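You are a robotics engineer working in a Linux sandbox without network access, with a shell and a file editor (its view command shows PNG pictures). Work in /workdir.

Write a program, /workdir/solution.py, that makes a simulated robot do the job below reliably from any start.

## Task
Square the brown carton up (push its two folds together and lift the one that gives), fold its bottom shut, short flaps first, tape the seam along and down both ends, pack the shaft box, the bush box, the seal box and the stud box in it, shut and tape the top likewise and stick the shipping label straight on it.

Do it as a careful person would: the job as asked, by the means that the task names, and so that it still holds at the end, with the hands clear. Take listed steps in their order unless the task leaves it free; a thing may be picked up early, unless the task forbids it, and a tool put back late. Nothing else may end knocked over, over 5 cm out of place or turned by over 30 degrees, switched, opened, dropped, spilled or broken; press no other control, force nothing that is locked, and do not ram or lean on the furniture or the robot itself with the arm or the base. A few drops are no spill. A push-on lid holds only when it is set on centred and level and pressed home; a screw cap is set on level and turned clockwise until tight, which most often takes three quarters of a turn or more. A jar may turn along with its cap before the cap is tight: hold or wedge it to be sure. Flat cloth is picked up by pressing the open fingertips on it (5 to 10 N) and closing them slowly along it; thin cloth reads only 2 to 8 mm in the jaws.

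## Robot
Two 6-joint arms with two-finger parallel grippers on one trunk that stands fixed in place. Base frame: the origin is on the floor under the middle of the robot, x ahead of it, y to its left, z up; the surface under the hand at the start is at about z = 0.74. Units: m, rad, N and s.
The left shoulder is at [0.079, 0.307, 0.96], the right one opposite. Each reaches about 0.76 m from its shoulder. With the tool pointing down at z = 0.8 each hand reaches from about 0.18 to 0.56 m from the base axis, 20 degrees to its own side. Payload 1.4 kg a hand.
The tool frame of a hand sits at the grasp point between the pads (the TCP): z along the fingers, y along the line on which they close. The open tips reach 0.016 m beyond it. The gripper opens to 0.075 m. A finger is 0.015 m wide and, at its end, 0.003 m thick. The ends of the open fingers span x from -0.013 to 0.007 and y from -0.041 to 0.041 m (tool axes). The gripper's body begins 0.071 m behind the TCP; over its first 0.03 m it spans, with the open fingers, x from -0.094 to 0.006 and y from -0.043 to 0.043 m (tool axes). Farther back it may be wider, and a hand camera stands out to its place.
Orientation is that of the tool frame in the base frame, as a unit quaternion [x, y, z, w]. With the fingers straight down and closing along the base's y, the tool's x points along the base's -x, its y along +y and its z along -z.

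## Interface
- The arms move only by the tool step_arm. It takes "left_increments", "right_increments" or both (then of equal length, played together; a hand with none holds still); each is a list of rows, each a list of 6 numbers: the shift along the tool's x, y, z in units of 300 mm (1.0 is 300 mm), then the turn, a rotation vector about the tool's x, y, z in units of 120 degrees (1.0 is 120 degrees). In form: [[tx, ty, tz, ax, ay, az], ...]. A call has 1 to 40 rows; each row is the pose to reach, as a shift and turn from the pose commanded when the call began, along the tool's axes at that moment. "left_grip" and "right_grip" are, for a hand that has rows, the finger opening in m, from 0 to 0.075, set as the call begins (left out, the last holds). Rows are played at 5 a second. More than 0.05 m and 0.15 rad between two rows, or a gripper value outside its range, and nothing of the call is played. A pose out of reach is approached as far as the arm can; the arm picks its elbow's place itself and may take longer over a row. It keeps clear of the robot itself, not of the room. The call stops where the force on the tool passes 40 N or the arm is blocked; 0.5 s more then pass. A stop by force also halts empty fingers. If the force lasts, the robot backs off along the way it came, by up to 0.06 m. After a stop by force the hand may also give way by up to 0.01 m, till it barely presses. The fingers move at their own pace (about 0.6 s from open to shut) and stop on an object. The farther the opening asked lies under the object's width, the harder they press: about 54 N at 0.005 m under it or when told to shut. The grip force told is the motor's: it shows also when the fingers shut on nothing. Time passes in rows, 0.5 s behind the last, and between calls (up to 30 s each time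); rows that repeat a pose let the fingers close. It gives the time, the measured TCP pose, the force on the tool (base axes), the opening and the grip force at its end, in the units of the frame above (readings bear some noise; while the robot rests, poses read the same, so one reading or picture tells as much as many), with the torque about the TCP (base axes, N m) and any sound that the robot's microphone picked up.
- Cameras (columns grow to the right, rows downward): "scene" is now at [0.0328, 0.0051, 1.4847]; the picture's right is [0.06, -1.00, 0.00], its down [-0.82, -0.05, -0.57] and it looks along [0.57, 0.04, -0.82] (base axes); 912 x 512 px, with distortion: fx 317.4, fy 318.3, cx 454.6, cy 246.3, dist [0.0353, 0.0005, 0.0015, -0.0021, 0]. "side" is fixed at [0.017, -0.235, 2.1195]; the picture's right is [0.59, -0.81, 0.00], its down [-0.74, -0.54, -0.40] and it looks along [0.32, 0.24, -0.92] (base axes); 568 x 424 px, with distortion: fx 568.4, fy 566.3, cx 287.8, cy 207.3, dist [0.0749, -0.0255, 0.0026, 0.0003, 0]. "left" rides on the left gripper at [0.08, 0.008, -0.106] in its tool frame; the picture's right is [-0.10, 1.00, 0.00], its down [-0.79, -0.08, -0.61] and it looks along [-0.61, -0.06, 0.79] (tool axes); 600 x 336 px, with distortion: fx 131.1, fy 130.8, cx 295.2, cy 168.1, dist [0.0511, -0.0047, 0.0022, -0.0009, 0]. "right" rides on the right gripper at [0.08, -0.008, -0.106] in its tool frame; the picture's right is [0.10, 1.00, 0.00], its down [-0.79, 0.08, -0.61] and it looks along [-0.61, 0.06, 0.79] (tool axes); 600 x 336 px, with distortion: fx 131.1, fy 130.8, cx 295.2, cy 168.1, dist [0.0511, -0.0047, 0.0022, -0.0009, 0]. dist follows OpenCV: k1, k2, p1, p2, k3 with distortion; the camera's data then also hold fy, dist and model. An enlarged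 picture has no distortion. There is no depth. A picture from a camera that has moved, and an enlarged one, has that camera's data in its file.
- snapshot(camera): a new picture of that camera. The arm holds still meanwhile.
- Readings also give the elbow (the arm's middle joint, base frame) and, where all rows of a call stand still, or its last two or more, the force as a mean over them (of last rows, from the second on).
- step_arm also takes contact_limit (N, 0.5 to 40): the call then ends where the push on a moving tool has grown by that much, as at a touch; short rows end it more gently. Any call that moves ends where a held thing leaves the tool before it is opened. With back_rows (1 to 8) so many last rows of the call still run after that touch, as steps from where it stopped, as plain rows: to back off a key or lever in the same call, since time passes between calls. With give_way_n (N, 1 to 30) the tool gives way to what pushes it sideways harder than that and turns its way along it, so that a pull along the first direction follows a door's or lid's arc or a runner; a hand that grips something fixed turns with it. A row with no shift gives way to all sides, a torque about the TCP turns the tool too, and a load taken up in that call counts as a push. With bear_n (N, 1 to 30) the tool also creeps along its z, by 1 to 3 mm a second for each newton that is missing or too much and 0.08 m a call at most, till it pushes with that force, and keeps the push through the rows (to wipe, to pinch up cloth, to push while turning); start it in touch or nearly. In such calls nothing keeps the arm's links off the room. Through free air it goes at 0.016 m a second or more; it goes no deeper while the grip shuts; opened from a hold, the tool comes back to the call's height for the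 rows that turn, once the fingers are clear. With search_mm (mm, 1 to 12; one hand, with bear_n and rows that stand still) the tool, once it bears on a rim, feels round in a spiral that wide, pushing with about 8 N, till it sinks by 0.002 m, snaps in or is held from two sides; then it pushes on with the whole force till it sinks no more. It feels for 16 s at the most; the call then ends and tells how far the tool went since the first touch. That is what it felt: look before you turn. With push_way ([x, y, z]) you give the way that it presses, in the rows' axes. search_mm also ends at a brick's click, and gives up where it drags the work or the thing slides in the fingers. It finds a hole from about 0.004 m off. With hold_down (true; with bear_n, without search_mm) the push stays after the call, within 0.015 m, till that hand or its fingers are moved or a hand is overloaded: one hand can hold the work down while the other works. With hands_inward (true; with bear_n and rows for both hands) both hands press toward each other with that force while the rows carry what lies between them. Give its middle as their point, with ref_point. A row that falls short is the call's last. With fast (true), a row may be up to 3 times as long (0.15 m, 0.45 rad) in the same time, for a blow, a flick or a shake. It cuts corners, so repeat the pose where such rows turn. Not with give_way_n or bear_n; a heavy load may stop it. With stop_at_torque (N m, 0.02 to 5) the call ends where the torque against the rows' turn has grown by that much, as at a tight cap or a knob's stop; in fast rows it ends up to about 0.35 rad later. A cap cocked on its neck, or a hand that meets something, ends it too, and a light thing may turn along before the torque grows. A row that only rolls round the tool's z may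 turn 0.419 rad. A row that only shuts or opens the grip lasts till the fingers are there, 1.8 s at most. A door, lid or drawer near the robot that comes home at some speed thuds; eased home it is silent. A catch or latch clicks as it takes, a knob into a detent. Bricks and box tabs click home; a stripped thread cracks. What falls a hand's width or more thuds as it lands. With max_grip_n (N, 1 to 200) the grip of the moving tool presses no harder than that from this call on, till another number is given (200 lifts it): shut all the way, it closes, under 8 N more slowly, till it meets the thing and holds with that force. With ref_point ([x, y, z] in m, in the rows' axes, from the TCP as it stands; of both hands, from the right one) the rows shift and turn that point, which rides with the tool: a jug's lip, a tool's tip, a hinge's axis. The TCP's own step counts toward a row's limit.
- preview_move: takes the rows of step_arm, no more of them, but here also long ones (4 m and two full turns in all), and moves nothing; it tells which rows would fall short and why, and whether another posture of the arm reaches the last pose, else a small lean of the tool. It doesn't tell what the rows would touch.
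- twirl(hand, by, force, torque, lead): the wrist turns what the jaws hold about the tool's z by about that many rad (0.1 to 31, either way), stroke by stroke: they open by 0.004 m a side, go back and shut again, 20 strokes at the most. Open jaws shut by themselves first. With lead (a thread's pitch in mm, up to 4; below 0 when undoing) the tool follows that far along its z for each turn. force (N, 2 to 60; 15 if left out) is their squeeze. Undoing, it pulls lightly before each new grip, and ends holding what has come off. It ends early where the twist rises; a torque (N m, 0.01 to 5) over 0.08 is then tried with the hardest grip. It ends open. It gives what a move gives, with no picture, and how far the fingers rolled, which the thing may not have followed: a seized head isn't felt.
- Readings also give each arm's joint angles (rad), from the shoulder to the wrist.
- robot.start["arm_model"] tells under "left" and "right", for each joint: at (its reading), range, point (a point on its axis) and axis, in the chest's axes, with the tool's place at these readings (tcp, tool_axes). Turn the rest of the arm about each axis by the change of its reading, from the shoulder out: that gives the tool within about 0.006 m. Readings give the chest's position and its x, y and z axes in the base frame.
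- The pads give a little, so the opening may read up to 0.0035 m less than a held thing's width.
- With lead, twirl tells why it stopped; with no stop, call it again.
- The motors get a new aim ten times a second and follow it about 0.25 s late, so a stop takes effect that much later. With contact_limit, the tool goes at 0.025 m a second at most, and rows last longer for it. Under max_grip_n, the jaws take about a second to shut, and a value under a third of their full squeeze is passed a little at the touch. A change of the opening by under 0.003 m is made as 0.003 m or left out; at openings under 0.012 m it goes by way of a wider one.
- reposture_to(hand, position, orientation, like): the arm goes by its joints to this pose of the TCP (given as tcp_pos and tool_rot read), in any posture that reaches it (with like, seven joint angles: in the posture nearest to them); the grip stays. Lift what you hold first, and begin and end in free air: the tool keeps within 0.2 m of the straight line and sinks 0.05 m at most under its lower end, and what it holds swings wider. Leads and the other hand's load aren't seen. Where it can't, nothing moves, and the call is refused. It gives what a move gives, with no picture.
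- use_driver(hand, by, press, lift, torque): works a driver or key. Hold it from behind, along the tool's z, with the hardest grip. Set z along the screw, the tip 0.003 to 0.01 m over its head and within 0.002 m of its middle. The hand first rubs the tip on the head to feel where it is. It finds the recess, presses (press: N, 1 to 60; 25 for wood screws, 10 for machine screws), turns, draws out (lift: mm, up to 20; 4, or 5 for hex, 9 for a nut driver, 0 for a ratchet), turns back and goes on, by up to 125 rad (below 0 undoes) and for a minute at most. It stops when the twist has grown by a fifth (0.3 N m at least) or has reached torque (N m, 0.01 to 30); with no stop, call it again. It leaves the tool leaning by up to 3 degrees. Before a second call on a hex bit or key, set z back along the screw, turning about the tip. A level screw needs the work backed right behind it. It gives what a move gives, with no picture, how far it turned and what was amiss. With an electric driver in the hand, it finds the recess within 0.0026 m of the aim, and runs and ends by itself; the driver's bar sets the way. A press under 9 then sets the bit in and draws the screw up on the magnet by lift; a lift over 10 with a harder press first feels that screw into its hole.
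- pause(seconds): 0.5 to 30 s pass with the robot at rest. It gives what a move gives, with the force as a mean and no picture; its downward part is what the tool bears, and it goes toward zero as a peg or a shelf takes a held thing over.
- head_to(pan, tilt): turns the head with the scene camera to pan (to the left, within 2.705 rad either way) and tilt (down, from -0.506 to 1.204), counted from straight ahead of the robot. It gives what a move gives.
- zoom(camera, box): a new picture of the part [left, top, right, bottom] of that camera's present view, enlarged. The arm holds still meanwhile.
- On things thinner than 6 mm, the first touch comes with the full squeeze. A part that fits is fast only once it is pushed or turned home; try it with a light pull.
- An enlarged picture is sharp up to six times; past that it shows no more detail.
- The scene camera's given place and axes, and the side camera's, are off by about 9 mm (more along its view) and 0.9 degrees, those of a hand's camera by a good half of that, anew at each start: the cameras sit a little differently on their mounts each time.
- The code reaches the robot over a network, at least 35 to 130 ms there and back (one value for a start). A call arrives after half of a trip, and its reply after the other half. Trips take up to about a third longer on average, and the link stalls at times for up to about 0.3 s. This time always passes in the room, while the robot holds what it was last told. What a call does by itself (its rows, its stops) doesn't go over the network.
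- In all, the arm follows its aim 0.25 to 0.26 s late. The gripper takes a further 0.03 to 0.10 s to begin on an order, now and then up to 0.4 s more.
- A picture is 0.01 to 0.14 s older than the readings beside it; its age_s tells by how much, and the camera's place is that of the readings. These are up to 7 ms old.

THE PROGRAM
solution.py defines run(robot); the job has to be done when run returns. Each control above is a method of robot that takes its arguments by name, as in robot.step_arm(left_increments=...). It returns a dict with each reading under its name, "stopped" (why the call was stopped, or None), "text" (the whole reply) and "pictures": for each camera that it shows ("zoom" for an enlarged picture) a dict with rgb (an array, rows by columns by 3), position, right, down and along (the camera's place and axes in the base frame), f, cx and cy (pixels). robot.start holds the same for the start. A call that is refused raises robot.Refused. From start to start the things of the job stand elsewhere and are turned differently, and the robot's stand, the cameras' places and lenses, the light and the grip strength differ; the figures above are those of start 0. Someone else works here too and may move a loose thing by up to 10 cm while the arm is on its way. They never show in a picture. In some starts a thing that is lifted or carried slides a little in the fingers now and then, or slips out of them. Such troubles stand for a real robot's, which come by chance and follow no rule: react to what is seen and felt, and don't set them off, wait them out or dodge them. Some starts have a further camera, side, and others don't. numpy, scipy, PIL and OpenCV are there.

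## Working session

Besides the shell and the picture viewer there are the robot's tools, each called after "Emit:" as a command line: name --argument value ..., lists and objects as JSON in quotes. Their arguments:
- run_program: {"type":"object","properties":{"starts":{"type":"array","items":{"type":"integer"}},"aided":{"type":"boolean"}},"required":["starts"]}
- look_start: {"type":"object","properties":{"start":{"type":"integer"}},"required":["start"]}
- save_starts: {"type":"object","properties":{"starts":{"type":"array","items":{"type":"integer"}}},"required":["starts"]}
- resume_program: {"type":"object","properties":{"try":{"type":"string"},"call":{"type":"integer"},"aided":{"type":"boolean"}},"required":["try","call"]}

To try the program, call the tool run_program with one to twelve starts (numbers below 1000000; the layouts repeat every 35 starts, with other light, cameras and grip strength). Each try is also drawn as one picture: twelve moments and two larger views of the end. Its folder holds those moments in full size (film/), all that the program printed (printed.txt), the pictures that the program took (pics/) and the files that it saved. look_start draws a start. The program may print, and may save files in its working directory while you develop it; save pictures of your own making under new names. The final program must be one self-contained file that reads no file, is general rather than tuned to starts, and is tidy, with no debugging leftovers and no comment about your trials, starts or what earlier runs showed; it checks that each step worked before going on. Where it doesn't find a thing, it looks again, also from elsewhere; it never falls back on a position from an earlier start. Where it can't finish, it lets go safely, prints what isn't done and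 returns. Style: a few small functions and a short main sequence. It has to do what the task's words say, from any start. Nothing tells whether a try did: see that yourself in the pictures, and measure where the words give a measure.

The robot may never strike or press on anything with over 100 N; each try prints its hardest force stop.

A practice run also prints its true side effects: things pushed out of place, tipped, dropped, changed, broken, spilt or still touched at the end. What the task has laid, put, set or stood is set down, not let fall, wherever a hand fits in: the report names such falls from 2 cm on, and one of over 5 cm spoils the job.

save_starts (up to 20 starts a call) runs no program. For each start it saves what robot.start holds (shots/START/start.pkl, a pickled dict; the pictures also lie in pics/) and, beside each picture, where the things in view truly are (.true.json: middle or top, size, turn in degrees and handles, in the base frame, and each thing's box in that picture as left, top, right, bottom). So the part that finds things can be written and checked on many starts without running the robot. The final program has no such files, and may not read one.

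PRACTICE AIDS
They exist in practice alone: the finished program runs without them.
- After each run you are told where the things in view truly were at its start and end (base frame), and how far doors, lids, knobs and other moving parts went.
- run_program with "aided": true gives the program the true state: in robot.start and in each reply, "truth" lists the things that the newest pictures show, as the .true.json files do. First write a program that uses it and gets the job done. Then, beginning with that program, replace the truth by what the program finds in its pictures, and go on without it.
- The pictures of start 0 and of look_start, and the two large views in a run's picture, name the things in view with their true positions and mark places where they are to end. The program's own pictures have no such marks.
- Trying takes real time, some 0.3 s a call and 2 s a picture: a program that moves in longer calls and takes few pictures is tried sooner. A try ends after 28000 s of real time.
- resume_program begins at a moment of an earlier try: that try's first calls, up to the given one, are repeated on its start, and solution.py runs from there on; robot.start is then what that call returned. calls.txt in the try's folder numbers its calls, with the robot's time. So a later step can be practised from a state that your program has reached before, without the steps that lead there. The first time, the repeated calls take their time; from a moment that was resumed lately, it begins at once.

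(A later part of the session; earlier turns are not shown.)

```bash
cd /workdir && sed -n 330,720p src/e_job.py
```

```text
    hover = (rig.at('right')[2, 3] - poses['right'][2, 3] + 0.002) * Z
    rig.track({'right': [moved(nudge(C, jaws, 0, out), hover) for out in (0.03, 0.015)]}, cap=2, step=0.008)
    log('hover', hover[2], rig.at('right')[2, 3] - poses['right'][2, 3] - hover[2], tip_of(rig.at('left'))[2])
    return rig.move(squeeze(C, moved(nudge(C, jaws, 0), hover), fold_at(0), 10, lift=0), 0.006)


def press_folds(rig, C, jaws, stages):
    steps = [squeeze(C, nudge(C, jaws, angle), fold_at(angle), force) for angle, force in stages]
    rig.move({hand: [step[hand] for step in steps] for hand in HANDS}, 0.008)


def crack_open(rig, C, jaws):
    """Pushes the folds together and lifts the right one, which gives; False if the carton stayed flat."""
    if not meet_folds(rig, C, jaws):
        return False
    before = span(rig)
    for stages in (((2, 24), (2, 24), (5, 24), (5, 24), (9, 22)), ((16, 16), (22, 12), (27, 10))):
        press_folds(rig, C, jaws, stages)
        log('crack', true_shear(rig), round(1000 * (span(rig) - before), 1))
        if span(rig) < before - 0.025:
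            return False
    for stages in (((33, 8.5), (40, 7.5)), ((50, 7), (60, 6.5))):
        if span(rig) > before - 0.005:
            press_folds(rig, C, jaws, ((20, 4), (5, 2)))
            return False
        press_folds(rig, C, jaws, stages)
        log('crack', true_shear(rig), round(1000 * (span(rig) - before), 1))
    return True


def cradle(C, angle, out=0.0):
    """The right jaws, open by JAWS, astride the right fold."""
    below = max(angle, 45)
    lower = JAWS * np.sqrt(0.5) / np.sin(np.radians(below)) * turn(X, -below) @ Y
    return at_fold(C, 'right', fold_at(angle) + lower + JAWS / 2 * turn(X, -45) @ Z - out * Y)


def lift_fold(rig, C, angles):
    """Lifts the fold in the right jaws through these angles; False if the carton does not follow."""
    steps = [squeeze(C, cradle(C, a), fold_at(a), np.interp(a, [10, 22, 30, 45, 60, 90], [18, 14, 11.5, 8.5, 6.5, 4.5]),
                     np.interp(a, [10, 30, 75, 105], [38, 45, 45, 62])) for a in angles]
    rig.insist({hand: [step[hand] for step in steps] for hand in HANDS}, 0.009, {'right': JAWS})
    log('lift', angles[-1], true_shear(rig), rig.at('right')[:3, 3] - cradle(C, angles[-1])[:3, 3], tip_of(rig.at('left')) - put(C, LEFT_FOLD), round(span(rig), 3))
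    if span(rig) < np.linalg.norm(LEFT_FOLD - fold_at(angles[-1])) + 0.03:
        return True
    rig.insist({'right': [cradle(C, a) for a in np.linspace(angles[-1], 10, 6)]}, 0.012)
    rig.grip('right', 0.07)
    rig.insist({'right': cradle(C, 10, 0.07)}, 0.012)
    return False


def take_fold(rig, C, shear):
    """Stands the left fingertip down as a stop and lifts the fold of a carton that is ajar already."""
    stop, angle = at_fold(C, 'left', LEFT_FOLD, 38), max(13, shear)
    rig.travel('left', moved(stop, 0.035 * Z), 0)
    rig.move({'left': [stop, pushing('left', stop, -7 * Z)]}, 0.008)
    rig.travel('right', cradle(C, angle, 0.07), 0.07)
    rig.move({'right': [cradle(C, angle, 0.05), cradle(C, angle, RUN_UP[1])]}, 0.012)
    rig.grip('right', JAWS)
    return all(lift_fold(rig, C, (a,)) for a in (14, 22, 30, 45, 60) if a > shear)


def square_up(rig):
    """Opens the carton and bends it past square, so that it springs back to square."""
    for jaws in (0.007, 0.01, 0.004, 0.007, 0.01, None):
        C, shear = find_tube(rig)
        if abs(shear - 90) < 12:
            return C @ pose(-WIDTH * np.cos(np.radians(shear)) * Y)
        if jaws is None or shear > 90:
            raise Trouble('the carton could not be squared')
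        C = (place_flat(rig) if shear < 15 else C) @ pose(RUN_UP)
        opened = crack_open(rig, C, jaws) if shear < 5.5 else take_fold(rig, C, shear)
        if opened and all(lift_fold(rig, C, angles) for angles in ((75,), (90, 105), (120,), (130,))):
            rig.call('pause', seconds=30)
            rig.insist({'right': [cradle(C, a) for a in (120, 105, 90)] + [backed(cradle(C, 85), 0.04)]}, 0.012)
            rig.insist({'left': at_fold(C, 'left', LEFT_FOLD + [0, 0.03, 0.004], 62)}, 0.012)
            rig.shift(left=C[:3, :3] @ [0, 0.03, 0.06])
        else:
            rig.shift(left=C[:3, :3] @ [0, 0.02, 0.05], right=C[:3, :3] @ [0, -0.05, 0.03])


def can_turn(rig, number, C, least=-0.035):
    return near(C, rig.places['station'], 0.025, 9) or turn_plan(rig, number, C, rig.places['station'])[0] > least


def turn_over(rig, number, start, shape):
    """Turns the carton by a quarter between both hands and sets it down at the station, where it should have this shape."""
    rolls = turn_plan(rig, number, start, rig.places['station'])[1]
    log('turn', number, turn_plan(rig, number, start, rig.places['station'])[0], rolls)
    plan, gives = quarter_turn(number, start, rig.places['station']), dict.fromkeys(HANDS, 0.0)

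    def poses(stages, out=0.0, force=0.0):
        return {hand: [pushing(hand, clamp(C, hand, p, a + rolls[hand], gives[hand] + out), -force * SIGN[hand] * C[:3, 1]) for C, p, a in stages]
                for hand in HANDS}

    for hand, (T,) in poses(plan[:1], 0.02).items():
        rig.travel(hand, T, TURNS[number][3])
    rig.move(poses(plan[:1]), 0.012)
    rig.move(poses(plan[:1], force=6), 0.011)
    gives = {hand: np.clip(SIGN[hand] * start[:3, 1] @ (tip_of(rig.at(hand)) - tip_of(T)), -0.025, 0.025) for hand, (T,) in poses(plan[:1]).items()}
    log(' gives', gives)
    for stages in (plan[:2], plan[2:7], plan[7:-1], plan[-1:]):
        rig.insist(poses(stages, force=6.3), 0.011)
        log(' turning', turn_report(rig, stages[-1]))
    rig.move(poses(plan[-1:], 0.008), 0.006)
    rig.move(poses(plan[-1:], 0.04))
    note(rig, 'carton', rig.places['station'], shape)


def turn_bottom_up(rig):
    C = square_up(rig)
    if not can_turn(rig, 1, C):
        raise Trouble('the carton lies where it cannot be turned')
    turn_over(rig, 1, C, 'bottom open')
    if not stands_up(rig):
        raise Trouble('the carton did not turn')


# ---------------------------------------------------------------- the flaps

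TRAP = 47   # bent so far, a long flap stays over the short ones


def on_flap(C, end, way, angle, R, out, aside, up=0.068):
    """The hand, turned by R, with its fingertip on the outside of the flap that folds this way."""
    crease = CREASE[end] * Z - way * [WIDTH, LENGTH, 0] - 0.0035 * abs(way[1]) * Z
    return C @ tip(crease + aside + turn(np.cross(Z, way), angle) @ (up * Z - out * way), R)


def short_flap(C, end, hand, skew, angle, out=0.002):
    R = aim(-90 * SIGN[hand] + skew, np.interp(angle, [0, 30, 70, 130], [60, 45, 45, 15]))
    return on_flap(C, end, -SIGN[hand] * Y, angle, R, out, 0.025 * (end == 'top' and hand == 'right') * X)


def short_flap_skew(rig, C, end, hand):
    """The room that a hand has at its short flap, and how far it is best turned for it."""
    return max((min(0.012, rig.rate(hand, [short_flap(C, end, hand, skew, *at) for at in ((0, 0.04), (30, 0.06), (70,), (97,), (125,), (155,))], ('carton', *BOXES)))
                - 1e-5 * abs(skew), skew) for skew in (0, -12, 12, -24, 24))


def short_flap_room(rig, C, end):
    return min(short_flap_skew(rig, C, end, hand)[0] for hand in HANDS)


def long_flap(C, end, hand, angle, out=0.003, azimuth=-125, up=0.068):
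    """The left fingertip on the outside of the far long flap, or the right one on that of the near one."""
    aims = ((azimuth, 50, 0), (-90, 25, -22)) if hand == 'left' else ((0, 65, 0), (0, 35, 0))
    R = aim(*(np.interp(angle, [0, 90], pair) for pair in zip(*aims)))
    return on_flap(C, end, -SIGN[hand] * X, angle, R, out, 0, up)


def pinch(C, end, hold, angle, out=0.0):
    """The left jaws round a long flap's edge; the hold tells which flap (1 is the far one), where along it and the hand's lean."""
    side, along, lean = hold
    return C @ pose([side * WIDTH, along, CREASE[end]], turn(Y, -side * angle)) @ pose((0.072 + 0.004 * (lean > 70) + out) * Z, aim(-90, lean))


def pinch_hold(end, side, stages):
    """The margin that the joints can keep through stages of the carton's place and the flap's angle, and the hold to take.

    A hand that leans much may meet the flap's edge with its body, so that is the last choice."""
    holds = [(side, *way) for way in ((0.06, 50), (0.02, 50), (0.06, 62), (0.02, 56), (0.02, 62), (0.03, 68), (0.02, 75))]
    margins = {hold: min(0.15, margin('left', [pinch(C, end, hold, angle, out) for C, angle in stages for out in (0, 0.04)])) for hold in holds}
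    return max(margins.values()), max(holds, key=lambda hold: min(margins[hold], 0.15 if hold[2] < 65 else 0.05))


def take_flap(rig, C, end, hold, angle):
    rig.travel('left', pinch(C, end, hold, angle, 0.04), 0.07)
    rig.track({'left': [pinch(C, end, hold, angle, out) for out in (0.025, 0)]}, cap=3)
    if rig.grip('left', 0) > 0.012:
        log('REGRIP', hold, rig.opening('left'))
        rig.grip('left', 0.06)
        rig.track({'left': pinch(C, end, hold, angle, 0.007)}, cap=3, tries=2)
        rig.grip('left', 0)


def leave_flap(rig, C, end, hold, angle):
    rig.grip('left', 0.05)
    rig.shift(left=pinch(C, end, hold, angle, 0.02)[:3, 3] - pinch(C, end, hold, angle)[:3, 3])
    rig.track({'left': pinch(C, end, hold, angle, 0.052)}, cap=3, tries=2)


def bend(rig, on, spans, cap=12, force=0, brace=None):
    """Bends flaps through their spans of angles; the fingertips wait for the card, so as not to slide down it.

    brace gives the hand that keeps the carton in place meanwhile, its pose and how hard it bears down."""
    angle, last, stalls = min(a for a, _ in spans.values()), max(b for _, b in spans.values()), 0
    for _ in range(8 + int(last - angle) // 8):
        goals, ways, push = {}, {}, {}
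        for hand, span in spans.items():
            a = np.clip(angle, *span)
            goals[hand], ways[hand] = on(hand, a), unit(tip_of(on(hand, a + 1)) - tip_of(on(hand, a - 1)))
            push[hand] = force * min(1, (a - span[0]) / 28) * ways[hand]
        if brace:
            hand, T, down = brace
            goals[hand], ways[hand] = rig.level(hand, T) if down else T, sum(ways.values()) * [-1, -1, 0]
            push[hand] = sum(push.values()) * [-1, -1, 0] - down * Z
        rig.track(goals, cap, push=push)
        lag = sum((tip_of(T) - tip_of(rig.at(hand))) @ ways[hand] for hand, T in goals.items()) / len(spans) / 0.0012
        log(' bend', round(angle), round(lag))
        stalls = (stalls + 1) * (lag > 19)
        if angle == last and lag < 6 or stalls > 3:
            return
        angle = min(last, angle + np.clip(20 - lag, 0, 14))


def bend_short_flaps(rig, end):
    """Bends both flaps far in and holds them, since card springs back; over the boxes the near long flap traps the right one."""
    C, angles = on_station(rig) if end == 'bottom' else on_bench(rig), rig.flaps
    deepest = {'left': 155, 'right': 155} if end == 'bottom' else {'left': 146, 'right': 97}
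    skews = {hand: short_flap_skew(rig, C, end, hand)[1] for hand in HANDS}
    first = {hand: np.clip(angles[hand] - 10, -5, 70) for hand in HANDS}

    def on(hand, *at):
        return short_flap(C, end, hand, skews[hand], *at)

    def leave(*hands):
        rig.insist({hand: [on(hand, a) for a in np.linspace(deepest[hand], 45, 8)] + [on(hand, 30, 0.06)] for hand in hands}, 0.025)

    for hand in HANDS:
        rig.travel(hand, on(hand, first[hand], 0.04), 0)
    rig.track({hand: on(hand, first[hand], 0.015) for hand in HANDS}, cap=3)
    note(rig, 'carton', C, end + ' folded')
    ahead = max(HANDS, key=first.get)
    if abs(first['left'] - first['right']) > 25:
        first[ahead] = 97
        bend(rig, on, {ahead: (angles[ahead], 97)})
    bend(rig, on, {hand: (first[hand], deepest[hand]) for hand in HANDS})
    rig.call('pause', seconds=30)
    if end == 'bottom':
        leave(*HANDS)
    else:
        leave('left')
        trap_short_flap(rig, max(0, angles['near']), lambda: leave('right'))
    rig.retire()


def trap_short_flap(rig, upright, make_room):
    """Bends the near long flap over the short one that the right hand holds down, and keeps it there till that hand has made room."""
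    C = find_held_carton(rig, 'top folded')
    hold = pinch_hold('top', -1, [(C, upright), (C, TRAP)])[1]
    take_flap(rig, C, 'top', hold, upright)
    rig.track({'left': [pinch(C, 'top', hold, a) for a in (*np.linspace(upright, TRAP, 5)[1:], TRAP)]}, cap=4, step=0.01)
    rig.call('pause', seconds=10)
    make_room()
    rig.track({'left': [pinch(C, 'top', hold, a) for a in (38, 28)]}, cap=4, step=0.01)
    leave_flap(rig, C, 'top', hold, 28)


def fold_short_flaps(rig, end):
    for tries in range(4):
        find_carton(rig)
        if rig.flaps['left'] > 76 and rig.flaps['right'] > 89 - 4 * max(tries, 1):
            return
        if tries < 3:
            bend_short_flaps(rig, end)
    raise Trouble('the short flaps would not stay in')


def swing_to(rig, end, goal):
    """Slides and turns the open carton, which has just been seen, by one of its long flaps."""
    C = rig.places['carton']
    for _ in range(3):
        if near(C, goal, 0.015, 4.5):
            break
        places, angles = [between(C, goal, s) for s in np.linspace(0, 1, 6)], {1: rig.flaps['far'], -1: rig.flaps['near']}
        holds = [pinch_hold(end, side, [(T, angle) for T in (*places[::2], goal)]) for side, angle in angles.items()]
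        hold = max(holds, key=lambda pair: min(pair[0], 0.03) - 0.001 * angles[pair[1][0]] + 0.02 * pair[1][0])[1]
        rig.retire('right')
        take_flap(rig, C, end, hold, angles[hold[0]])
        rig.track({'left': [pinch(T, end, hold, angles[hold[0]]) for T in places[1:] + [goal]]}, cap=6, step=0.012)
        leave_flap(rig, goal, end, hold, angles[hold[0]])
        note(rig, 'carton', goal, rig.shape)
        C = find_carton(rig)
    return C


def on_bench(rig):
    """Where the upright carton, which has just been seen, stands after it has been moved to the bench if need be."""
    return rig.places['carton'] if rate_bench(rig, rig.places['carton']) > 0.003 else swing_to(rig, 'top', rig.places['bench'])


def on_station(rig):
    """Where the carton, just seen bottom up, stands after it has been squared at the station if need be.

    It shears at a touch while its flaps are up, so it is carried between both hands, which squares it too."""
    station = rig.places['station']
    for _ in range(3):
        C = rig.places['carton']
        if abs(rig.skew) < 4.5 and (near(C, station, 0.015, 4) or short_flap_room(rig, C, 'bottom') > 0):
            break
        if min(rig.flaps[hand] for hand in HANDS) > 60:
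            return swing_to(rig, 'bottom', station)
        if can_turn(rig, 0, C):
            turn_over(rig, 0, C, rig.shape)
            find_carton(rig)
        else:
            swing_to(rig, 'bottom', station)
    return rig.places['carton']


def long_flap_azimuth(rig, C, end, ignore=()):
    """The room that the hands have at the long flaps, and from where the left one best comes."""
    right = [long_flap(C, end, 'right', *at) for at in ((0, 0.035), (35, 0.05), (60,), (88,))]
    brace = [long_flap(C, end, 'right', a, 0, up=0.04) for a in (0, 28)]

    def room(azimuth):
        left = [long_flap(C, end, 'left', *at, azimuth=azimuth) for at in ((0, 0.035), (35, 0.05), (45,), (88,))]
        return min(0.012, rig.rate('left', left, ('carton', *ignore)), apart(left, brace) - 0.005, apart(left[-1:], right)) - 1e-5 * azimuth

    spare, azimuth = highest((-155, -145, -135, -125, -115), room)
    return min(spare, rig.rate('right', right, ('carton', *ignore))), azimuth


def bend_long_flaps(rig, C, end, angles):
    """Bends one long flap down after the other, and the other hand keeps the carton from sliding away."""
    def on(hand, angle, out=0.003, up=0.068):
        return long_flap(C, end, hand, angle, out, azimuth, up)

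    azimuth = long_flap_azimuth(rig, C, end)[1]
    for hand in HANDS[::-1]:
        rig.travel(hand, on(hand, angles[hand], 0.035), 0.04 * (hand == 'right'))
    rig.track({'right': on('right', angles['right'], 0.015, 0.04)}, cap=3)
    brace = 'right', on('right', angles['right'], 0, 0.04), 0
    for hand in HANDS:
        rig.slacken(hand)
        rig.track({hand: on(hand, angles[hand], 0.015)}, cap=3)
        bend(rig, on, {hand: (angles[hand] - 5, 88)}, 7, 4.5, brace)
        brace = hand, on(hand, 88), 11
        rig.slacken(hand)
        rig.move({hand: pushing(hand, on(hand, 88), -11 * Z)}, 0.012)
    rig.call('pause', seconds=4)
    rig.move({hand: [on(hand, a) for a in (75, 62, 50)] + [on(hand, 35, 0.05)] for hand in HANDS}, 0.02)


def fold_long_flaps(rig, end):
    """Turns the carton to where it is taped, and bends its long flaps until they stay half shut.

    If neither of them has given, a short flap has risen between them and is bent in again."""
    for tries in range(4):
        C = find_carton(rig)
        if tries in (1, 2) and max(rig.flaps['far'], rig.flaps['near']) < 30:
            bend_short_flaps(rig, end)
            C = find_carton(rig)
        if rig.flaps['far'] < 25 or not near(C, rig.places[end + ' taping'], 0.045, 15):
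            C = swing_to(rig, end, rig.places[end + ' taping'])
        if min(rig.flaps['far'], rig.flaps['near']) > 40:
            return note(rig, 'carton', C, end + ' ajar')
        if tries < 3:
            bend_long_flaps(rig, C, end, {'left': rig.flaps['far'], 'right': rig.flaps['near']})
            rig.retire()
    raise Trouble('the long flaps would not stay down')


# ---------------------------------------------------------------- taping

def gun_on(C, end, along, up, tilt):
    """The right hand's pose with the roller's middle at this place on the seam's plane."""
    R = turn(X, tilt) @ np.column_stack([-Z, -Y, -X])
    return C @ pose([0, along, CREASE[end] + 0.0035 + up] - R @ ROLLER, R) @ TAPING_GRASP


def press_on(C, end, across, along, R, up=0.0):
    return C @ tip([across, along, CREASE[end] + 0.0035 + up], R)


# The fingertips grip only while they stand within some 40 degrees of square to the card.
FIRST_HOLD = (0, 0.088, aim(-90, 34))
STROKE = ((-0.165, -0.06, -3), (-0.162, 0.035, -3), (0, 0.012, -25), (0.12, 0.012, -48), (0.152, 0.018, -48),
          (0.137, -0.065, -48), (0.15, -0.06, -20))


def side_hold(rig, C, end):
    """The room that the left hand has while the gun goes down the left end, and how it best holds the carton then."""
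    def room(hold):
        left = arm_balls('left', joints('left', press_on(C, end, *hold)), hand_balls(0))
        return min(0.015, clearance(left, [], arm)[0] - 0.028, clearance(left, [], gun)[0]) - 0.07 * hold[1]

    q = np.array([joints('right', gun_on(C, end, *at)) for at in STROKE[2:]])
    arm, gun = (arm_balls('right', q, balls).reshape(-1, 4) for balls in (hand_balls(0.022), balls_of('gun', np.linalg.inv(TAPING_GRASP))))
    holds = [(0.06, along, aim(*angles)) for along in (0, 0.04, 0.08)
             for angles in ((-90, 25, -22), (-90, 15, -28), (-110, 28, -18), (-135, 33, -8), (-160, 34, 0))]
    holds = [hold for hold in holds if rig.rate('left', [press_on(C, end, *hold, up) for up in (0, 0.05)], ('carton', *BOXES)) > 0.01]
    return highest(holds, room)


def taping_place(rig, end, station):
    def score(C):
        ignore = ('carton', 'table', 'gun') + tuple(BOXES)
        hold = press_on(C, end, *FIRST_HOLD)
        spare = min(0.025, standing_room(rig, C, 0.1),
```

```bash
cd /workdir && sed -n 720,1060p src/e_job.py
```

```text
        spare = min(0.025, standing_room(rig, C, 0.1),
                    rig.rate('right', [gun_on(C, end, *at) for at in STROKE], ignore, 0.022, balls_of('gun', np.linalg.inv(TAPING_GRASP))),
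                    0.2 * pinch_hold(end, 1, [(C, 0)])[0], rig.rate('left', [pushing('left', hold, -14 * Z), moved(hold, 0.085 * Z)], ignore, 0.055))
        if spare < -0.005:
            return spare
        return min(spare, long_flap_azimuth(rig, C, end, ignore)[0], side_hold(rig, C, end)[0]) + 0.1 * spare + 0.002 * (1 - gap(C, station)[1])

    return best(spots(np.arange(0.36, 0.52, 0.03), np.arange(-0.09, 0.07, 0.03), (45, 53, 60, 67)), score, -0.005)


def hold_down(rig, C, end, hold, stages, push):
    """Presses on the top with both left fingers, through stages of height and opening, and gives the hand's pose."""
    rig.travel('left', press_on(C, end, *hold, stages[0][0]), stages[0][1])
    for up, opening in stages[1:]:
        rig.track({'left': press_on(C, end, *hold, up)}, cap=12, grip={'left': opening})
    rig.move({'left': pushing('left', press_on(C, end, *hold, 0.003), C[:3, :3] @ push)}, 0.01)
    log('hold', tip_of(rig.at('left'))[2] - C[2, 3] - CREASE[end] - 0.0035, rig.force('left'), flaps(truth(rig)))
    return press_on(C, end, *hold, 0.003)


class Stroke:
    """The roller's run over the carton; what it touches and what the camera sees tell how far off the readings are."""

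    def __init__(self, rig, C, end):
        self.rig, self.C, self.end = rig, C, end
        self.error, self.doubt = np.zeros(3), 0.015 ** 2 * np.eye(3)
        self.sag, self.pull, self.across, self.brace = np.zeros(6), np.zeros(3), 0.0, None

    def seam(self):
        return moved(self.C, (CREASE[self.end] + 0.0035) * Z)

    def place(self):
        """Where the roller's middle is, across, along and above the seam."""
        return put(np.linalg.inv(self.seam()), put(self.rig.at('right') @ np.linalg.inv(TAPING_GRASP), ROLLER) + self.error)

    def learn(self, ways, point):
        """Takes in that the roller's middle lies level with the point in each of these ways."""
        ways = np.atleast_2d(ways)
        self.doubt += 0.004 ** 2 * np.eye(3)
        gain = self.doubt @ ways.T @ np.linalg.inv(ways @ self.doubt @ ways.T + 0.002 ** 2 * np.eye(len(ways)))
        self.error += gain @ ways @ (point - put(self.seam(), self.place()))
        self.doubt -= gain @ ways @ self.doubt

    def sight(self, least=0.42):
        found = find_roller(self.rig, put(self.seam(), self.place()), least)
        if found is not None:
            self.learn(*found)

    def roll(self, along, up, tilt, push=(0, 0), tries=1, step=0.01):
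        """Runs the roller to this place, pushing along and up with these forces and pulling as the tape asks.

        The left hand, if it braces the carton, takes up half of the push along."""
        free, R = np.r_[0, push] == 0, self.C[:3, :3]
        T = moved(gun_on(self.C, self.end, along, up, tilt), self.across * R[:, 0] - self.error)
        gun, q = T @ np.linalg.inv(TAPING_GRASP), joints('right', T)
        J = R.T @ jacobian('right', q, put(gun, ROLLER))
        for _ in range(tries):
            self.pull *= free
            lead = J.T @ (self.pull + np.r_[0, push]) / STIFFNESS + lead_for('right', T, 4.5 * Z, put(gun, [0.03, 0, 0.029]))
            goals = {'right': tool('right', q + lead + self.sag)}
            if self.brace is not None:
                goals['left'] = pushing('left', self.brace, R @ [0, 1.5 - push[0] / 2, -14])
            self.rig.insist(goals, step)
            miss = free * ([self.across, along, up] - self.place())
            self.pull = np.clip(self.pull + 0.7 * np.linalg.solve(J / STIFFNESS @ J.T, miss), -9, 9)
            log('roll', (along, up, tilt), push, roller_report(self.rig, self.C, self.end), 'est', (self.place() * 1000).round(), 'pull', self.pull.round(1), self.rig.heard[-12:])
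            if np.linalg.norm(miss) < 0.004:
                break
        return T

    def settle(self, *at):
        """Goes to a place in free air and learns how far the arm sags there."""
        T = self.roll(*at, step=0.02)
        self.sag += 0.8 * (joints('right', T) - joints('right', self.rig.at('right')))
        self.pull = np.zeros(3)

    def touch(self, along, up, tilt, push):
        """Bears on the carton and learns where its face is."""
        self.roll(along, up, tilt, push)
        k = 1 if push[0] else 2
        if abs(self.place()[k] - (along, up)[k - 1]) > 0.028:
            raise Trouble('the roller missed the carton')
        self.doubt += 0.008 ** 2 * np.outer(self.C[:3, k], self.C[:3, k])
        self.learn(self.C[:3, k], put(self.seam(), [0, along, up]))
        self.roll(along, self.place()[2] if k == 1 else up, tilt, push)


WALL = LENGTH + 0.0145   # where the roller's middle is as it bears on an end wall


def bring_gun(rig, end):
    """Holds the long flaps down with the left hand and brings the gun over the carton's right end."""
    take_gun(rig, TAPING_GRASP)
    C = find_carton(rig, end + ' ajar')
    hold_down(rig, C, end, FIRST_HOLD, ((0.085, 0.075), (0.048, 0.075), (0.036, 0.062), (0.025, 0.053), (0.014, 0.048), (0.005, 0.042)), [0, -3, -14])
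    C = find_held_carton(rig, end + ' shut')
    rig.travel('right', gun_on(C, end, -0.15, 0.05, -3), step=0.035)
    return Stroke(rig, C, end)


def tape_right_end(rig, stroke):
    """Rolls up the right end, and again a little aside if the tape is not heard to unwind."""
    for stroke.across in (0.005, 0.016, -0.008):
        stroke.settle(-0.16, 0.03, -3)
        stroke.sight()
        stroke.roll(-0.163, -0.064, -3, tries=2, step=0.02)
        stroke.touch(-WALL, -0.064, -3, (7, 0))
        for up in (-0.04, -0.016):
            stroke.roll(-WALL, up, -3, (7, 0))
        if 'rip' in rig.heard:
            break
        stroke.pull = np.zeros(3)
        stroke.roll(-0.16, -0.016, -3)
    stroke.across = 0.0
    stroke.roll(-WALL, 0.028, -3, tries=3)
    stroke.sight()
    stroke.roll(-0.109, 0.028, -3, tries=4)


def tape_seam(rig, stroke):
    """Rolls along the seam; half way the left hand makes room and holds the carton by its far flap."""
    stroke.touch(-0.109, 0.0125, -3, (0, -7))
    stroke.sight()
    for along, tilt in ((-0.08, -6), (-0.05, -10), (-0.02, -15)):
        stroke.roll(along, 0.0125, tilt, (0, -7))
    rig.shift(left=0.05 * Z)
    stroke.brace = hold_down(rig, stroke.C, stroke.end, side_hold(rig, stroke.C, stroke.end)[1], ((0.04, 0), (0.01, 0)), [0, 1.5, -14])
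    stroke.C = find_held_carton(rig, stroke.end + ' shut')
    for along, tilt in ((0.02, -28), (0.05, -40), (0.08, -48)):
        stroke.sight(0.62)
        stroke.roll(along, 0.0125, tilt, (0, -7))
    stroke.touch(0.09, 0.0125, -48, (0, -7))
    stroke.sight(0.62)
    stroke.roll(0.113, 0.0125, -48, (0, -7), tries=2)


def tape_left_end(rig, stroke):
    """Rolls down the left end and tips the gun until its blade is heard to cut."""
    stroke.across = -0.006
    stroke.roll(0.152, 0.018, -48, tries=3)
    stroke.roll(0.15, -0.013, -48, tries=3)
    stroke.touch(WALL, -0.013, -48, (-7, 0))
    stroke.C, rig.heard = find_held_carton(rig, stroke.end + ' shut'), ''
    stroke.roll(WALL, -0.04, -48, (-7, 0), tries=2)
    for tilt, force in ((-20, 5), (-14, 8), (-8, 9)):
        stroke.roll(WALL, -0.064, -48, (-7, 0), tries=2)
        stroke.roll(WALL, -0.064, tilt, (-force, 0))
        if 'snap' in rig.heard:
            return
    log('NOT CUT')


def lay_tape(rig, end):
    """Lays one strip up the right end, along the seam and down the left end, and cuts it."""
    stroke, rig.heard = persist(rig, lambda: bring_gun(rig, end)), ''
    tape_right_end(rig, stroke)
    tape_seam(rig, stroke)
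    log('seam', rig.heard.count('rip'), rig.heard.count('snap'))
    tape_left_end(rig, stroke)
    stroke.pull = np.zeros(3)
    stroke.roll(0.15, -0.06, -25, step=0.015)
    stroke.brace = None
    rig.shift(left=0.05 * Z)
    rig.retire('left')
    stroke.roll(0.165, -0.055, -25, step=0.015)
    stroke.roll(0.17, 0.04, -35, step=0.02)
    log('taped', rig.heard.count('rip'), rig.heard.count('snap'), flaps(truth(rig)))


def tape(rig, end):
    lay_tape(rig, end)
    park_gun(rig)
    if not is_taped(rig, end):
        raise Trouble('the tape did not stay on all the way')


def drag_shut(rig, C, goal):
    """Slides the taped carton, which has just been seen, toward the goal."""
    height, back = (2 * WIDTH + 0.003, 0.03) if rig.shape == 'tipped' else (CREASE[rig.shape.split()[0]] + 0.003, -0.06)
    points = {hand: [[x, y * SIGN[hand], height] for x, y in ((0, 0.1), (back, 0.095), (back, 0.06), (back, 0.03))] for hand in HANDS}
    drag(rig, C, goal, points, 7 + 2 * (rig.shape == 'top shut'))


def slide_shut(rig, shape, goal, serves):
    """Slides the taped carton toward the goal until its place serves."""
    for tries in range(5):
        C = find_carton(rig, shape)
        if serves(C, tries):
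            return C
        drag_shut(rig, C, goal)
    raise Trouble('the carton could not be slid into place')


def stand_upright(rig):
    """Brings the carton, taped at the bottom, to the station and turns it by two quarters; each time it is seen how it has come to lie."""
    def serves(C, tries):
        return turn_plan(rig, 2, C, station)[0] > 0.001 - 0.003 * tries or near(C, station, 0.012, 4)

    station = rig.places['station']
    for _ in range(7):
        shape = how_it_lies(rig)
        if shape == 'top open':
            return find_carton(rig, shape)
        if shape == 'bottom shut':
            turn_over(rig, 2, slide_shut(rig, shape, station, serves), 'tipped')
        elif can_turn(rig, 3, find_carton(rig, shape), -0.015):
            turn_over(rig, 3, rig.places['carton'], 'top open')
        else:
            drag_shut(rig, rig.places['carton'], station)
    raise Trouble('the carton could not be stood upright')


# ---------------------------------------------------------------- the boxes

def box_grasp(name, azimuth, lean, along=0.0):
    return pose([along, 0, max(0.021, BOXES[name][2] - 0.016)], aim(azimuth, lean))


def work_space(rig):
    """The blocks that the carton will sweep and the balls of the left hand, as far as they come near the table."""
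    F, S, A, B, T = (rig.places[name] for name in ('carton', 'squaring', 'station', 'bench', 'bottom taping'))
    blocks = [flat_room(between(F, S, s)) for s in (0, 0.5, 1)]
    blocks += [block(between(C, T, s), [-0.115, -0.15, 0], [0.115, 0.15, 0.2]) for s in (0, 0.5, 1) for C in (A, B)]
    blocks += [block(S, [-0.145, 0, 0], [0.145, 0.19, 0.2]), block(A, [-0.16, -0.15, 0], [0.16, 0.15, 0.2]),
               block(B, [0, -0.3, 0], [0.45, 0.17, 0.2])]
    poses = [at_fold(S, 'left', LEFT_FOLD + out * Y, lean) for out in (0, 0.03) for lean in (45, 62)]
    for number, start in ((1, S), (2, A), (3, A)):
        roll = turn_plan(rig, number, start, A, tuple(BOXES))[1].get('left', -60)
        poses += [clamp(C, 'left', p, a + roll, out) for C, p, a in quarter_turn(number, start, A) for out in (0, 0.03)]
    balls = arm_balls('left', np.array([joints('left', T) for T in poses]), hand_balls(0.04)).reshape(-1, 4) + [0, 0, 0, 0.018]
    return blocks, balls[balls[:, 2] - balls[:, 3] < TABLE + 0.05]


def stands_clear(name, place, space):
    return clearance(balls_of(name, place)[None], *space)[0]


def box_grasps(rig, name, place, leans=(0, 15, -15, 30, 45), along=0.0, least=0.003):
    """Those of the grasps with these leans that the arm can make at this place of the box, the best first."""
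    grasps = [pose(R=turn(Z, flip)) @ box_grasp(name, 0, lean, along) for lean in leans for flip in (0, 180)]
    opening = min(0.075, BOXES[name][1] + 0.03)
    rated = [(rig.rate('left', [moved(place @ G, up * Z) for up in (0.005, 0.065)], (name,), opening), G) for G in grasps]
    return [G for spare, G in sorted(rated, key=lambda pair: -min(pair[0], 0.008)) if spare > least]


def packing_grasps(rig, name, place, least=0.003):
    return box_grasps(rig, name, place, PACKING[name][2:3], PACKING[name][3], least)


def is_free(rig, name, place, room):
    balls = balls_of(name, moved(place, 0.005 * Z))
    return on_table(rig, balls) > min(0.02, on_table(rig, balls_of(name, rig.places[name]))) and clearance(balls[None], rig.obstacles((name, 'table')))[0] > room


def carry_box(rig, name, space):
    """Takes a box to the nearest free place outside the space, if possible lying so that it can be packed from there."""
    B = rig.places[name]
    grasps = box_grasps(rig, name, B)
    places = spots(np.arange(0.2, 0.66, 0.025), np.arange(0.25, 0.74, 0.025), (0, -30, 30, -60, -90)) if grasps else []
    places = sorted((T for T in places if stands_clear(name, T, space) > 0.004), key=lambda T: gap(T, B)[0])
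    for ready in (True, False):
        for place in places:
            if is_free(rig, name, place, 0.022) and (not ready or packing_grasps(rig, name, place, 0.007)):
                for G in grasps:
                    P = place @ pose(R=turn(Z, 180 * (G[0, 0] > 0)))
                    if rig.rate('left', [moved(P @ G, up * Z) for up in (0.005, 0.065)], (name,), 0.075) > 0.004:
                        if pick(rig, 'left', name, G, BOXES[name][1], 15):
                            set_down(rig, 'left', P)
                        return True
    return False


def slide_box(rig, name, place, T):
    """Slides a box to the place with the fingertips, whose pose is T, on its top."""
    end = place @ np.linalg.inv(rig.places[name]) @ T
    slide(rig, {'left': [between(T, end, share) for share in (0, 0.2, 0.45, 0.7, 1)]}, 6, 5)


def pull_box(rig, name, space):
    """Slides a box that the jaws cannot take to where they can, or else out of the space."""
    B = rig.places[name]
    away = unit((B[:3, 3] - shoulder('left')) * [1, 1, 0])
    azimuth = np.degrees(np.arctan2(away[1], away[0]))
    edge = (0.013 - np.array(BOXES[name]) / 2) * np.clip(2 * away @ B[:3, :3], -1, 1)
    touches = [tip(put(B, share * edge + BOXES[name][2] * Z) + 0.005 * away * (roll == 0), aim(azimuth + skew, lean, roll=roll))
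               for share in (0, 0.5, 1) for roll in (0, 90, -90) for skew in (0, -25, 25) for lean in (15, 25, 31, 37, 0, -12)]
    T = best(touches, lambda T: min(0.008, rig.rate('left', [moved(T, up * Z) for up in (0.005, 0.025)], (name,))), -1)
    places = [moved(B, -distance * turn(Z, way) @ away) for distance in (0.04, 0.07, 0.1, 0.14, 0.18) for way in (0, -25, 25, -50, 50, -75, 75, -100, 100, -140, 140, 180)]
    places = [P for P in places if rig.rate('left', moved(T, 0.01 * Z), (name,)) > -0.004 and all(is_free(rig, name, between(B, P, s), 0.012 * s - 0.004) for s in (0.3, 0.6, 1))
              and rig.rate('left', moved(P @ np.linalg.inv(B) @ T, 0.01 * Z), (name,)) > 0.004]
    for serves in (lambda P: stands_clear(name, P, space) > 0.01 and packing_grasps(rig, name, P, 0.008),
                   lambda P: box_grasps(rig, name, P, least=0.008) and not box_grasps(rig, name, B),
                   lambda P: stands_clear(name, P, space) > 0.015 > stands_clear(name, B, space)):
        place = next(filter(serves, places), None)
        if place is not None:
            slide_box(rig, name, place, T)
            return True
    return False


def shift_box(rig, name, space):
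    """Moves a box out of the space and within reach, or else a neighbour that hinders this; False if nothing can be moved."""
    if carry_box(rig, name, space) or pull_box(rig, name, space):
        return True
    for side in (0.1, 0.19):
        zone = [block(flat(*rig.places[name][:2, 3], 0), [-0.19, -0.1, 0], [0.1, side, 0.1])]
        neighbours = [other for other in BOXES if other != name and other in rig.blocks and stands_clear(other, rig.places[other], (zone, None)) < 0]
        if any(way(rig, other, (space[0] + zone, space[1])) for way in (carry_box, pull_box) for other in neighbours):
            return True
    return False


def clear_boxes(rig, zone, space):
    """Moves the boxes that stand in the zone to outside the space, but for those that cannot be moved yet."""
    for _ in range(10):
        names = [name for name in BOXES if stands_clear(name, find(rig, name), zone) < -0.004]
        names.sort(key=lambda name: (not box_grasps(rig, name, rig.places[name]), -BOXES[name][2]))
        if not any(persist(rig, lambda: shift_box(rig, name, space)) for name in names):
            return log('left in the way', [(name, stands_clear(name, rig.places[name], zone)) for name in names])
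    raise Trouble('the boxes could not be moved out of the way')


def place_flat(rig):
    """Slides the flat carton to where it can be squared, and moves the boxes out of the way."""
    goal = rig.places['squaring'] @ pose(-RUN_UP)
    least = min(0.004, rate_squaring(rig, rig.places['squaring'], rig.places['station']) - 0.001)
    for tries in range(5):
        C, space = find_tube(rig)[0], work_space(rig)
        if gap(C, goal)[0] < 0.025 + 0.005 * tries and rate_squaring(rig, C @ pose(RUN_UP), rig.places['station']) > least - 0.003 * tries ** 2:
            clear_boxes(rig, space, space)
            return find_tube(rig)[0]
        clear_boxes(rig, (space[0][:3], None), space)
        drag(rig, C, goal, {'left': [[0, 0.04, 0.01]], 'right': [[0, -0.2, 0.01], [0, -0.15, 0.01]]}, 6)
        rig.retire('right')
    raise Trouble('the flat carton could not be slid into place')


# For each box: its place across and along the carton, the hand's lean, where along the box it grips and how it is turned.
PACKING = {'shaft box': (0.036, -0.064, 32, -0.004, -90), 'bush box': (-0.036, -0.074, 32, -0.012, -90),
           'seal box': (0.033, 0.03, -8, 0.012, -81), 'stud box': (-0.036, 0.024, -5, 0.02, -90)}
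```

```bash
cd /workdir && sed -n 1060,1322p src/e_job.py; ps aux | grep sv.py | head
```

```text
def take_box(rig, name):
    for _ in range(6):
        grasps = packing_grasps(rig, name, find(rig, name))
        if grasps and pick(rig, 'left', name, grasps[0], BOXES[name][1], 15):
            return
        if not grasps and not shift_box(rig, name, ([block(rig.places['carton'], [-0.11, -0.3, 0], [0.11, 0.16, 0.2])], None)):
            break
    raise Trouble(f'the {name} could not be taken')


def inside(C, name, x, y, z, side, pitch=0):
    """The left hand that holds a box at this place in the carton, tilted across and along it."""
    lean, along, yaw = PACKING[name][2:]
    return C @ pose([x, y, z], turn(Y, -side) @ turn(X, -pitch) @ turn(Z, yaw)) @ box_grasp(name, 0, lean, along)


def lower_box(rig, C, name):
    """Lowers the box into the carton, tilted as far as the arm's reach asks for, and leaves it there.

    If the hand comes down on the far wall or on the box beside it, it goes down once more, a little nearer to the robot."""
    across, along, lean = PACKING[name][:3]
    above, below, pitch = (along + 0.01, along, 0) if lean > 0 else (along, along + 0.01, 20)
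    over = 0.087 - box_grasp(name, 0, 0)[2, 3]

    def tilted(x, y, z, pitch=0):
        return best([inside(C, name, x, y, z, side, pitch) for side in (0, 8, 15, 22)], lambda T: min(0.2, margin('left', T)), -0.1)

    way = [tilted(x * across, above, z, share * pitch) for x, z, share in ((0, 0.215, 1), (0, 0.14, 0.75), (0.35, over + 0.024, 0.6))]
    rig.travel('left', way[0], step=0.03)
    try:
        rig.track({'left': way}, cap=5)
        for x in (across, across - 0.007):
            rig.track({'left': [tilted(x, above, z, 0.6 * pitch) for z in (over, 0.036)]}, cap=5, tries=2)
            low = tilted(x, below, 0.016, 0.1 * pitch)
            rig.track({'left': low}, cap=4)
            rig.move({'left': moved(rig.told['left'], -0.011 * Z)}, 0.006)
            log('lowered', name, x, rig.at('left')[2, 3] - low[2, 3] + 0.009)
            if rig.at('left')[2, 3] < low[2, 3] + 0.009:
                break
        release(rig, 'left', C @ flat(across, along, -90, 0.007), 0.012)
    except Slipped as slip:
        print(slip)
    height = rig.at('left')[2, 3]
    rig.insist({'left': [T for T in (tilted(across, along, 0.05, 0.6 * pitch), way[2], way[1]) if T[2, 3] > height] + way[:1]}, 0.025)


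def pack(rig, name):
    """Puts a box into the carton; if it is then not seen in there, it is looked for on the table."""
    rig.retire('right')
    for _ in range(3):
        find_carton(rig, 'top open')
        C = on_bench(rig)
        persist(rig, lambda: (take_box(rig, name), lower_box(rig, C, name)))
        rig.blocks.pop(name, None)
        if is_packed(rig, C, name):
            return
    raise Trouble(f'the {name} is not in the carton')


# ---------------------------------------------------------------- the label

def label_grasp(pitch, skew, roll, along=-0.044, up=0.0, opening=0.0):
    """The jaws, one above the other, with the lower fingertip at this place in the label's frame."""
    return tip([along, 0, up] + opening / 2 * turn(Y, pitch) @ Z, turn(Y, pitch) @ turn(Z, skew) @ aim(0, 90, roll=roll))


def label_gap(pitch):
    """How far the lower fingertip goes below the label's free end, and the opening that keeps the upper one above it."""
    below = 0.015 * np.tan(np.radians(pitch)) + 0.014
    return below, min(0.075, (below + 0.014) / np.cos(np.radians(pitch)))


def before_label(pitch, skew, roll, along, up=0.0):
    below, opening = label_gap(pitch)
    return label_grasp(pitch, skew, roll, along, up - below, opening)


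def label_ways(rig):
    """The pitches, skews and rolls at which the right hand can take the label, the flattest first."""
    def reaches(way):
        poses = [F @ before_label(*way, *at) for at in ((-0.078, 0), (-0.04, 0), (-0.06, 0.07))]
        return rig.rate('right', poses, ('feeder', 'carton'), label_gap(way[0])[1]) > 0.005 and rig.allows('right', F @ before_label(*way, -0.08))

    F = rig.places['label']
    ways = (next(filter(reaches, ((pitch, skew, roll) for pitch in range(10, 61, 5))), None) for skew in range(-45, 46, 15) for roll in (90, -90))
    return sorted(filter(None, ways), key=awkwardness)


def awkwardness(way):
    return max(way[0], 20) + 0.2 * abs(way[1])


def sticking_aim(rig, C, P, T, least):
    """How the left hand can press on the label at its place P while the right one holds it with the pose T; None if it cannot."""
    holding = [T, moved(T, -0.05 * P[:3, 0])]
    above = clearance(arm_balls('right', joints('right', T), hand_balls(0)), [block(C, *SHAPES['top shut'][0])])[0] > -0.002
    if above and rig.rate('right', holding + [moved(T, 0.07 * Z)], ('carton',), 0.01) > least:
        for R in (aim(azimuth, lean) for azimuth in (-40, -70, -10) for lean in (25, 45)):
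            presses = [tip(put(P, [x, 0, 0.02]), R) for x in (0.045, 0.01, -0.045)]
            if rig.rate('left', presses, ('carton',)) > least and apart(presses[:2], holding) > 0.01 + least:
                return R
    return None


def label_plan(rig, C, ways, least):
    """The first of the ways that serves for this place of the carton, the label's place, the pitch for laying it and the left hand's aim."""
    for way in ways if standing_room(rig, C, 0.1) > least else ():
        for slope in (30, 40):
            for P in (C @ flat(side * 0.045, 0, yaw, CREASE['top'] + 0.0035) for side in (-1, 1) for yaw in (90, -90)):
                R = sticking_aim(rig, C, P, P @ label_grasp(slope, *way[1:], up=0.008), least)
                if R is not None:
                    return way, P, slope, R
    return None


def place_for_label(rig):
    """Slides the finished carton to where the label can be put on, and gives the plan for that."""
    def cost(C, least):
        plan = label_plan(rig, C, ways, least)
        return awkwardness(plan[0]) if plan else 200

    ways = label_ways(rig)
    for least in (0.012, 0.009, 0.005, 0):
        ease, goal = highest(FINISHING, lambda C: -cost(C, least))
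        if ease > -200:
            break
    C = slide_shut(rig, 'top shut', goal, lambda C, tries: cost(C, least - 0.004 - 0.003 * tries) < min(199, 8 + 6 * tries - ease))
    return next(filter(None, (label_plan(rig, C, ways, spare) for spare in (0.008, 0.005, 0.002, -0.004, -0.017))))


def take_label(rig, *way):
    """Feels for the feeder's wall with the lower fingertip, shuts the jaws on the label clear of the feeder's lip and peels it off."""
    F, (below, opening) = find_label(rig), label_gap(way[0])
    rig.travel('right', F @ before_label(*way, -0.078, below + 0.025), opening)
    rig.track({'right': [F @ before_label(*way, *at) for at in ((-0.078, below), (-0.078, 0), (-0.078, 0), (-0.052, 0))]}, cap=3, step=0.008)
    rig.move({'right': moved(rig.told['right'], 0.032 * F[:3, 0])}, 0.005)
    wall = put(np.linalg.inv(F), put(rig.at('right') @ np.linalg.inv(before_label(*way, 0)), 0 * X))[0]
    log('wall', wall)
    for share in (1, 0.65, 0.3):
        rig.track({'right': F @ label_grasp(*way, wall - 0.0175, -below * share, opening * share)}, cap=3, tries=2, step=0.006, grip={'right': opening * share})
    rig.move({'right': moved(rig.told['right'], (F @ (label_grasp(*way, up=0.002) - label_grasp(*way, up=-0.3 * below, opening=0.3 * opening)))[:3, 3])},
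             0.004, grip={'right': 0}, wait=5, max_grip_n=30)
    for _ in range(2):
        if rig.opening('right') > 0.003:
            log('LIP', rig.opening('right'))
            rig.move({'right': moved(rig.told['right'], -0.005 * F[:3, 0])}, 0.004, grip={'right': 0.018}, wait=1)
            rig.grip('right', 0, 30)
    rig.insist({'right': moved(rig.told['right'], 0.1 * Z)}, 0.012)


def hold_label(rig, P, way):
    """Lays the label on its place P, drawing back so that it cannot buckle, until the camera sees it lie straight; gives where it lies."""
    stages, aimed = ((0.01, 0.1), (-0.015, 0.065), (-0.032, 0.035), (-0.044, 0.014)), P
    rig.load['right'] = np.array([[0, 0, 0.04, 0.035]])
    rig.travel('right', P @ label_grasp(*way, *stages[0]), step=0.025)
    rig.load['right'] = NOTHING
    for tries in range(4):
        rig.track({'right': [aimed @ label_grasp(*way, *at) for at in stages]}, cap=3, step=0.012)
        lies = find_laid_label(rig, P)
        if lies is not None:
            if near(lies, P, 0.008 + 0.005 * tries, 2.5 + tries):
                return lies
            aimed = P @ between(np.eye(4), np.linalg.inv(lies) @ P, 0.8) @ np.linalg.inv(P) @ aimed
        rig.move({'right': [moved(rig.told['right'], (along + 0.044) * P[:3, 0] + (up - 0.014) * Z) for along, up in stages[::-1]]}, 0.015)
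    raise Trouble('the label could not be laid straight')


def press_label(rig, P, R, places):
    """Presses the label on with the left fingertip, spot by spot; the fingertip stays on the last."""
    rows = []
    for x in places:
        T = tip(put(P, [x, 0, 0]), R)
        rows += [moved(T, 0.015 * Z), T, pushing('left', T, -6 * Z), pushing('left', T, -6.1 * Z), T, moved(T, 0.015 * Z)]
    rig.move({'left': rows[:-2]}, 0.012)


def stick_label(rig):
    """The right hand lays the label on the carton and lets go once the left one has pressed its far half on."""
    rig.retire()
    (pitch, skew, roll), P, slope, R = place_for_label(rig)
    log('label plan', pitch, skew, roll, P[:3, 3], yaw_of(P), slope)
    rig.retire()
    if label_waits(rig):
        take_label(rig, pitch, skew, roll)
    lies = hold_label(rig, P, (slope, skew, roll))
    rig.travel('left', tip(put(P, [0.045, 0, 0.03]), R), 0)
    press_label(rig, lies, R, (0.045, 0.025, 0.008))
    rig.grip('right', 0.012)
    rig.move({'right': moved(rig.told['right'], 0.004 * Z - 0.04 * P[:3, 0])}, 0.008)
    rig.shift(left=0.05 * Z, right=0.05 * Z - 0.01 * P[:3, 0])
    rig.places.update(label=P, pressing=pose(R=R))


def check_label(rig):
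    """Where the label lies, which must be straight on the carton."""
    rig.retire()
    lies = find_laid_label(rig, rig.places['label'])
    if lies is None or not near(lies, rig.places['label'], 0.03, 8):
        raise Trouble('the label does not sit straight on the carton')
    return lies


def smooth_label(rig):
    lies, R = check_label(rig), rig.places['pressing'][:3, :3]
    rig.travel('left', tip(put(lies, [0.006, 0, 0.03]), R), 0)
    press_label(rig, lies, R, (0.006, -0.012, -0.03, -0.047))
    rig.shift(left=0.05 * Z)
    check_label(rig)


STEPS = (
    ('looking over the table', survey),
    ('readying the tape gun', ready_gun),
    ('clearing the table', lambda rig: (choose_places(rig), place_flat(rig))),
    ('squaring the carton', square_up),
    ('turning it bottom up', turn_bottom_up),
    ('folding the short bottom flaps', lambda rig: fold_short_flaps(rig, 'bottom')),
    ('folding the long bottom flaps', lambda rig: fold_long_flaps(rig, 'bottom')),
    ('taping the bottom', lambda rig: tape(rig, 'bottom')),
    ('standing it upright', stand_upright),
    *((f'packing the {name}', lambda rig, name=name: pack(rig, name)) for name in BOXES),
    ('folding the short top flaps', lambda rig: fold_short_flaps(rig, 'top')),
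    ('folding the long top flaps', lambda rig: fold_long_flaps(rig, 'top')),
    ('taping the top', lambda rig: tape(rig, 'top')),
    ('putting the tape gun back', return_gun),
    ('sticking the label on', stick_label),
    ('pressing the label down', smooth_label),
)


def let_go(rig):
    """Sets down what a hand still holds where it was taken from, and takes the hands aside."""
    try:
        for hand, name in list(rig.holds.items()):
            set_down(rig, hand, rig.places[name])
        rig.withdraw()
    except (Trouble, rig.robot.Refused) as trouble:
        print(f'The hands could not be taken clear: {trouble}.')


def attempt(rig, step):
    """Does a step; after trouble the hands are taken aside and it is begun anew, twice at the most."""
    for _ in range(2):
        try:
            return step(rig)
        except Trouble as trouble:
            print(f'Once more: {trouble}.')
            log('RETRY', rig.n, trouble, shot(rig, f'retry{rig.n}'))
            let_go(rig)
    return step(rig)


def run(robot):
    rig = Rig(robot)
    for number, (_, step) in enumerate(STEPS):
        try:
            attempt(rig, step)
        except (Trouble, robot.Refused) as trouble:
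            print(f'Gave up: {trouble}. Not done: ' + ', '.join(name for name, _ in STEPS[number:]) + '.')
            return let_go(rig)
    print('The carton is packed, taped and labelled.')
agent     7794  0.0  0.0   7696  3292 ?        S    15:39   0:00 timeout 400 python3 /tmp/sv.py 0
agent     7796  0.0  0.0   7696  3292 ?        S    15:39   0:00 timeout 400 python3 /tmp/sv.py 0.12
agent     7873  0.0  0.0   4320  2628 ?        S    15:39   0:00 grep sv.py
```

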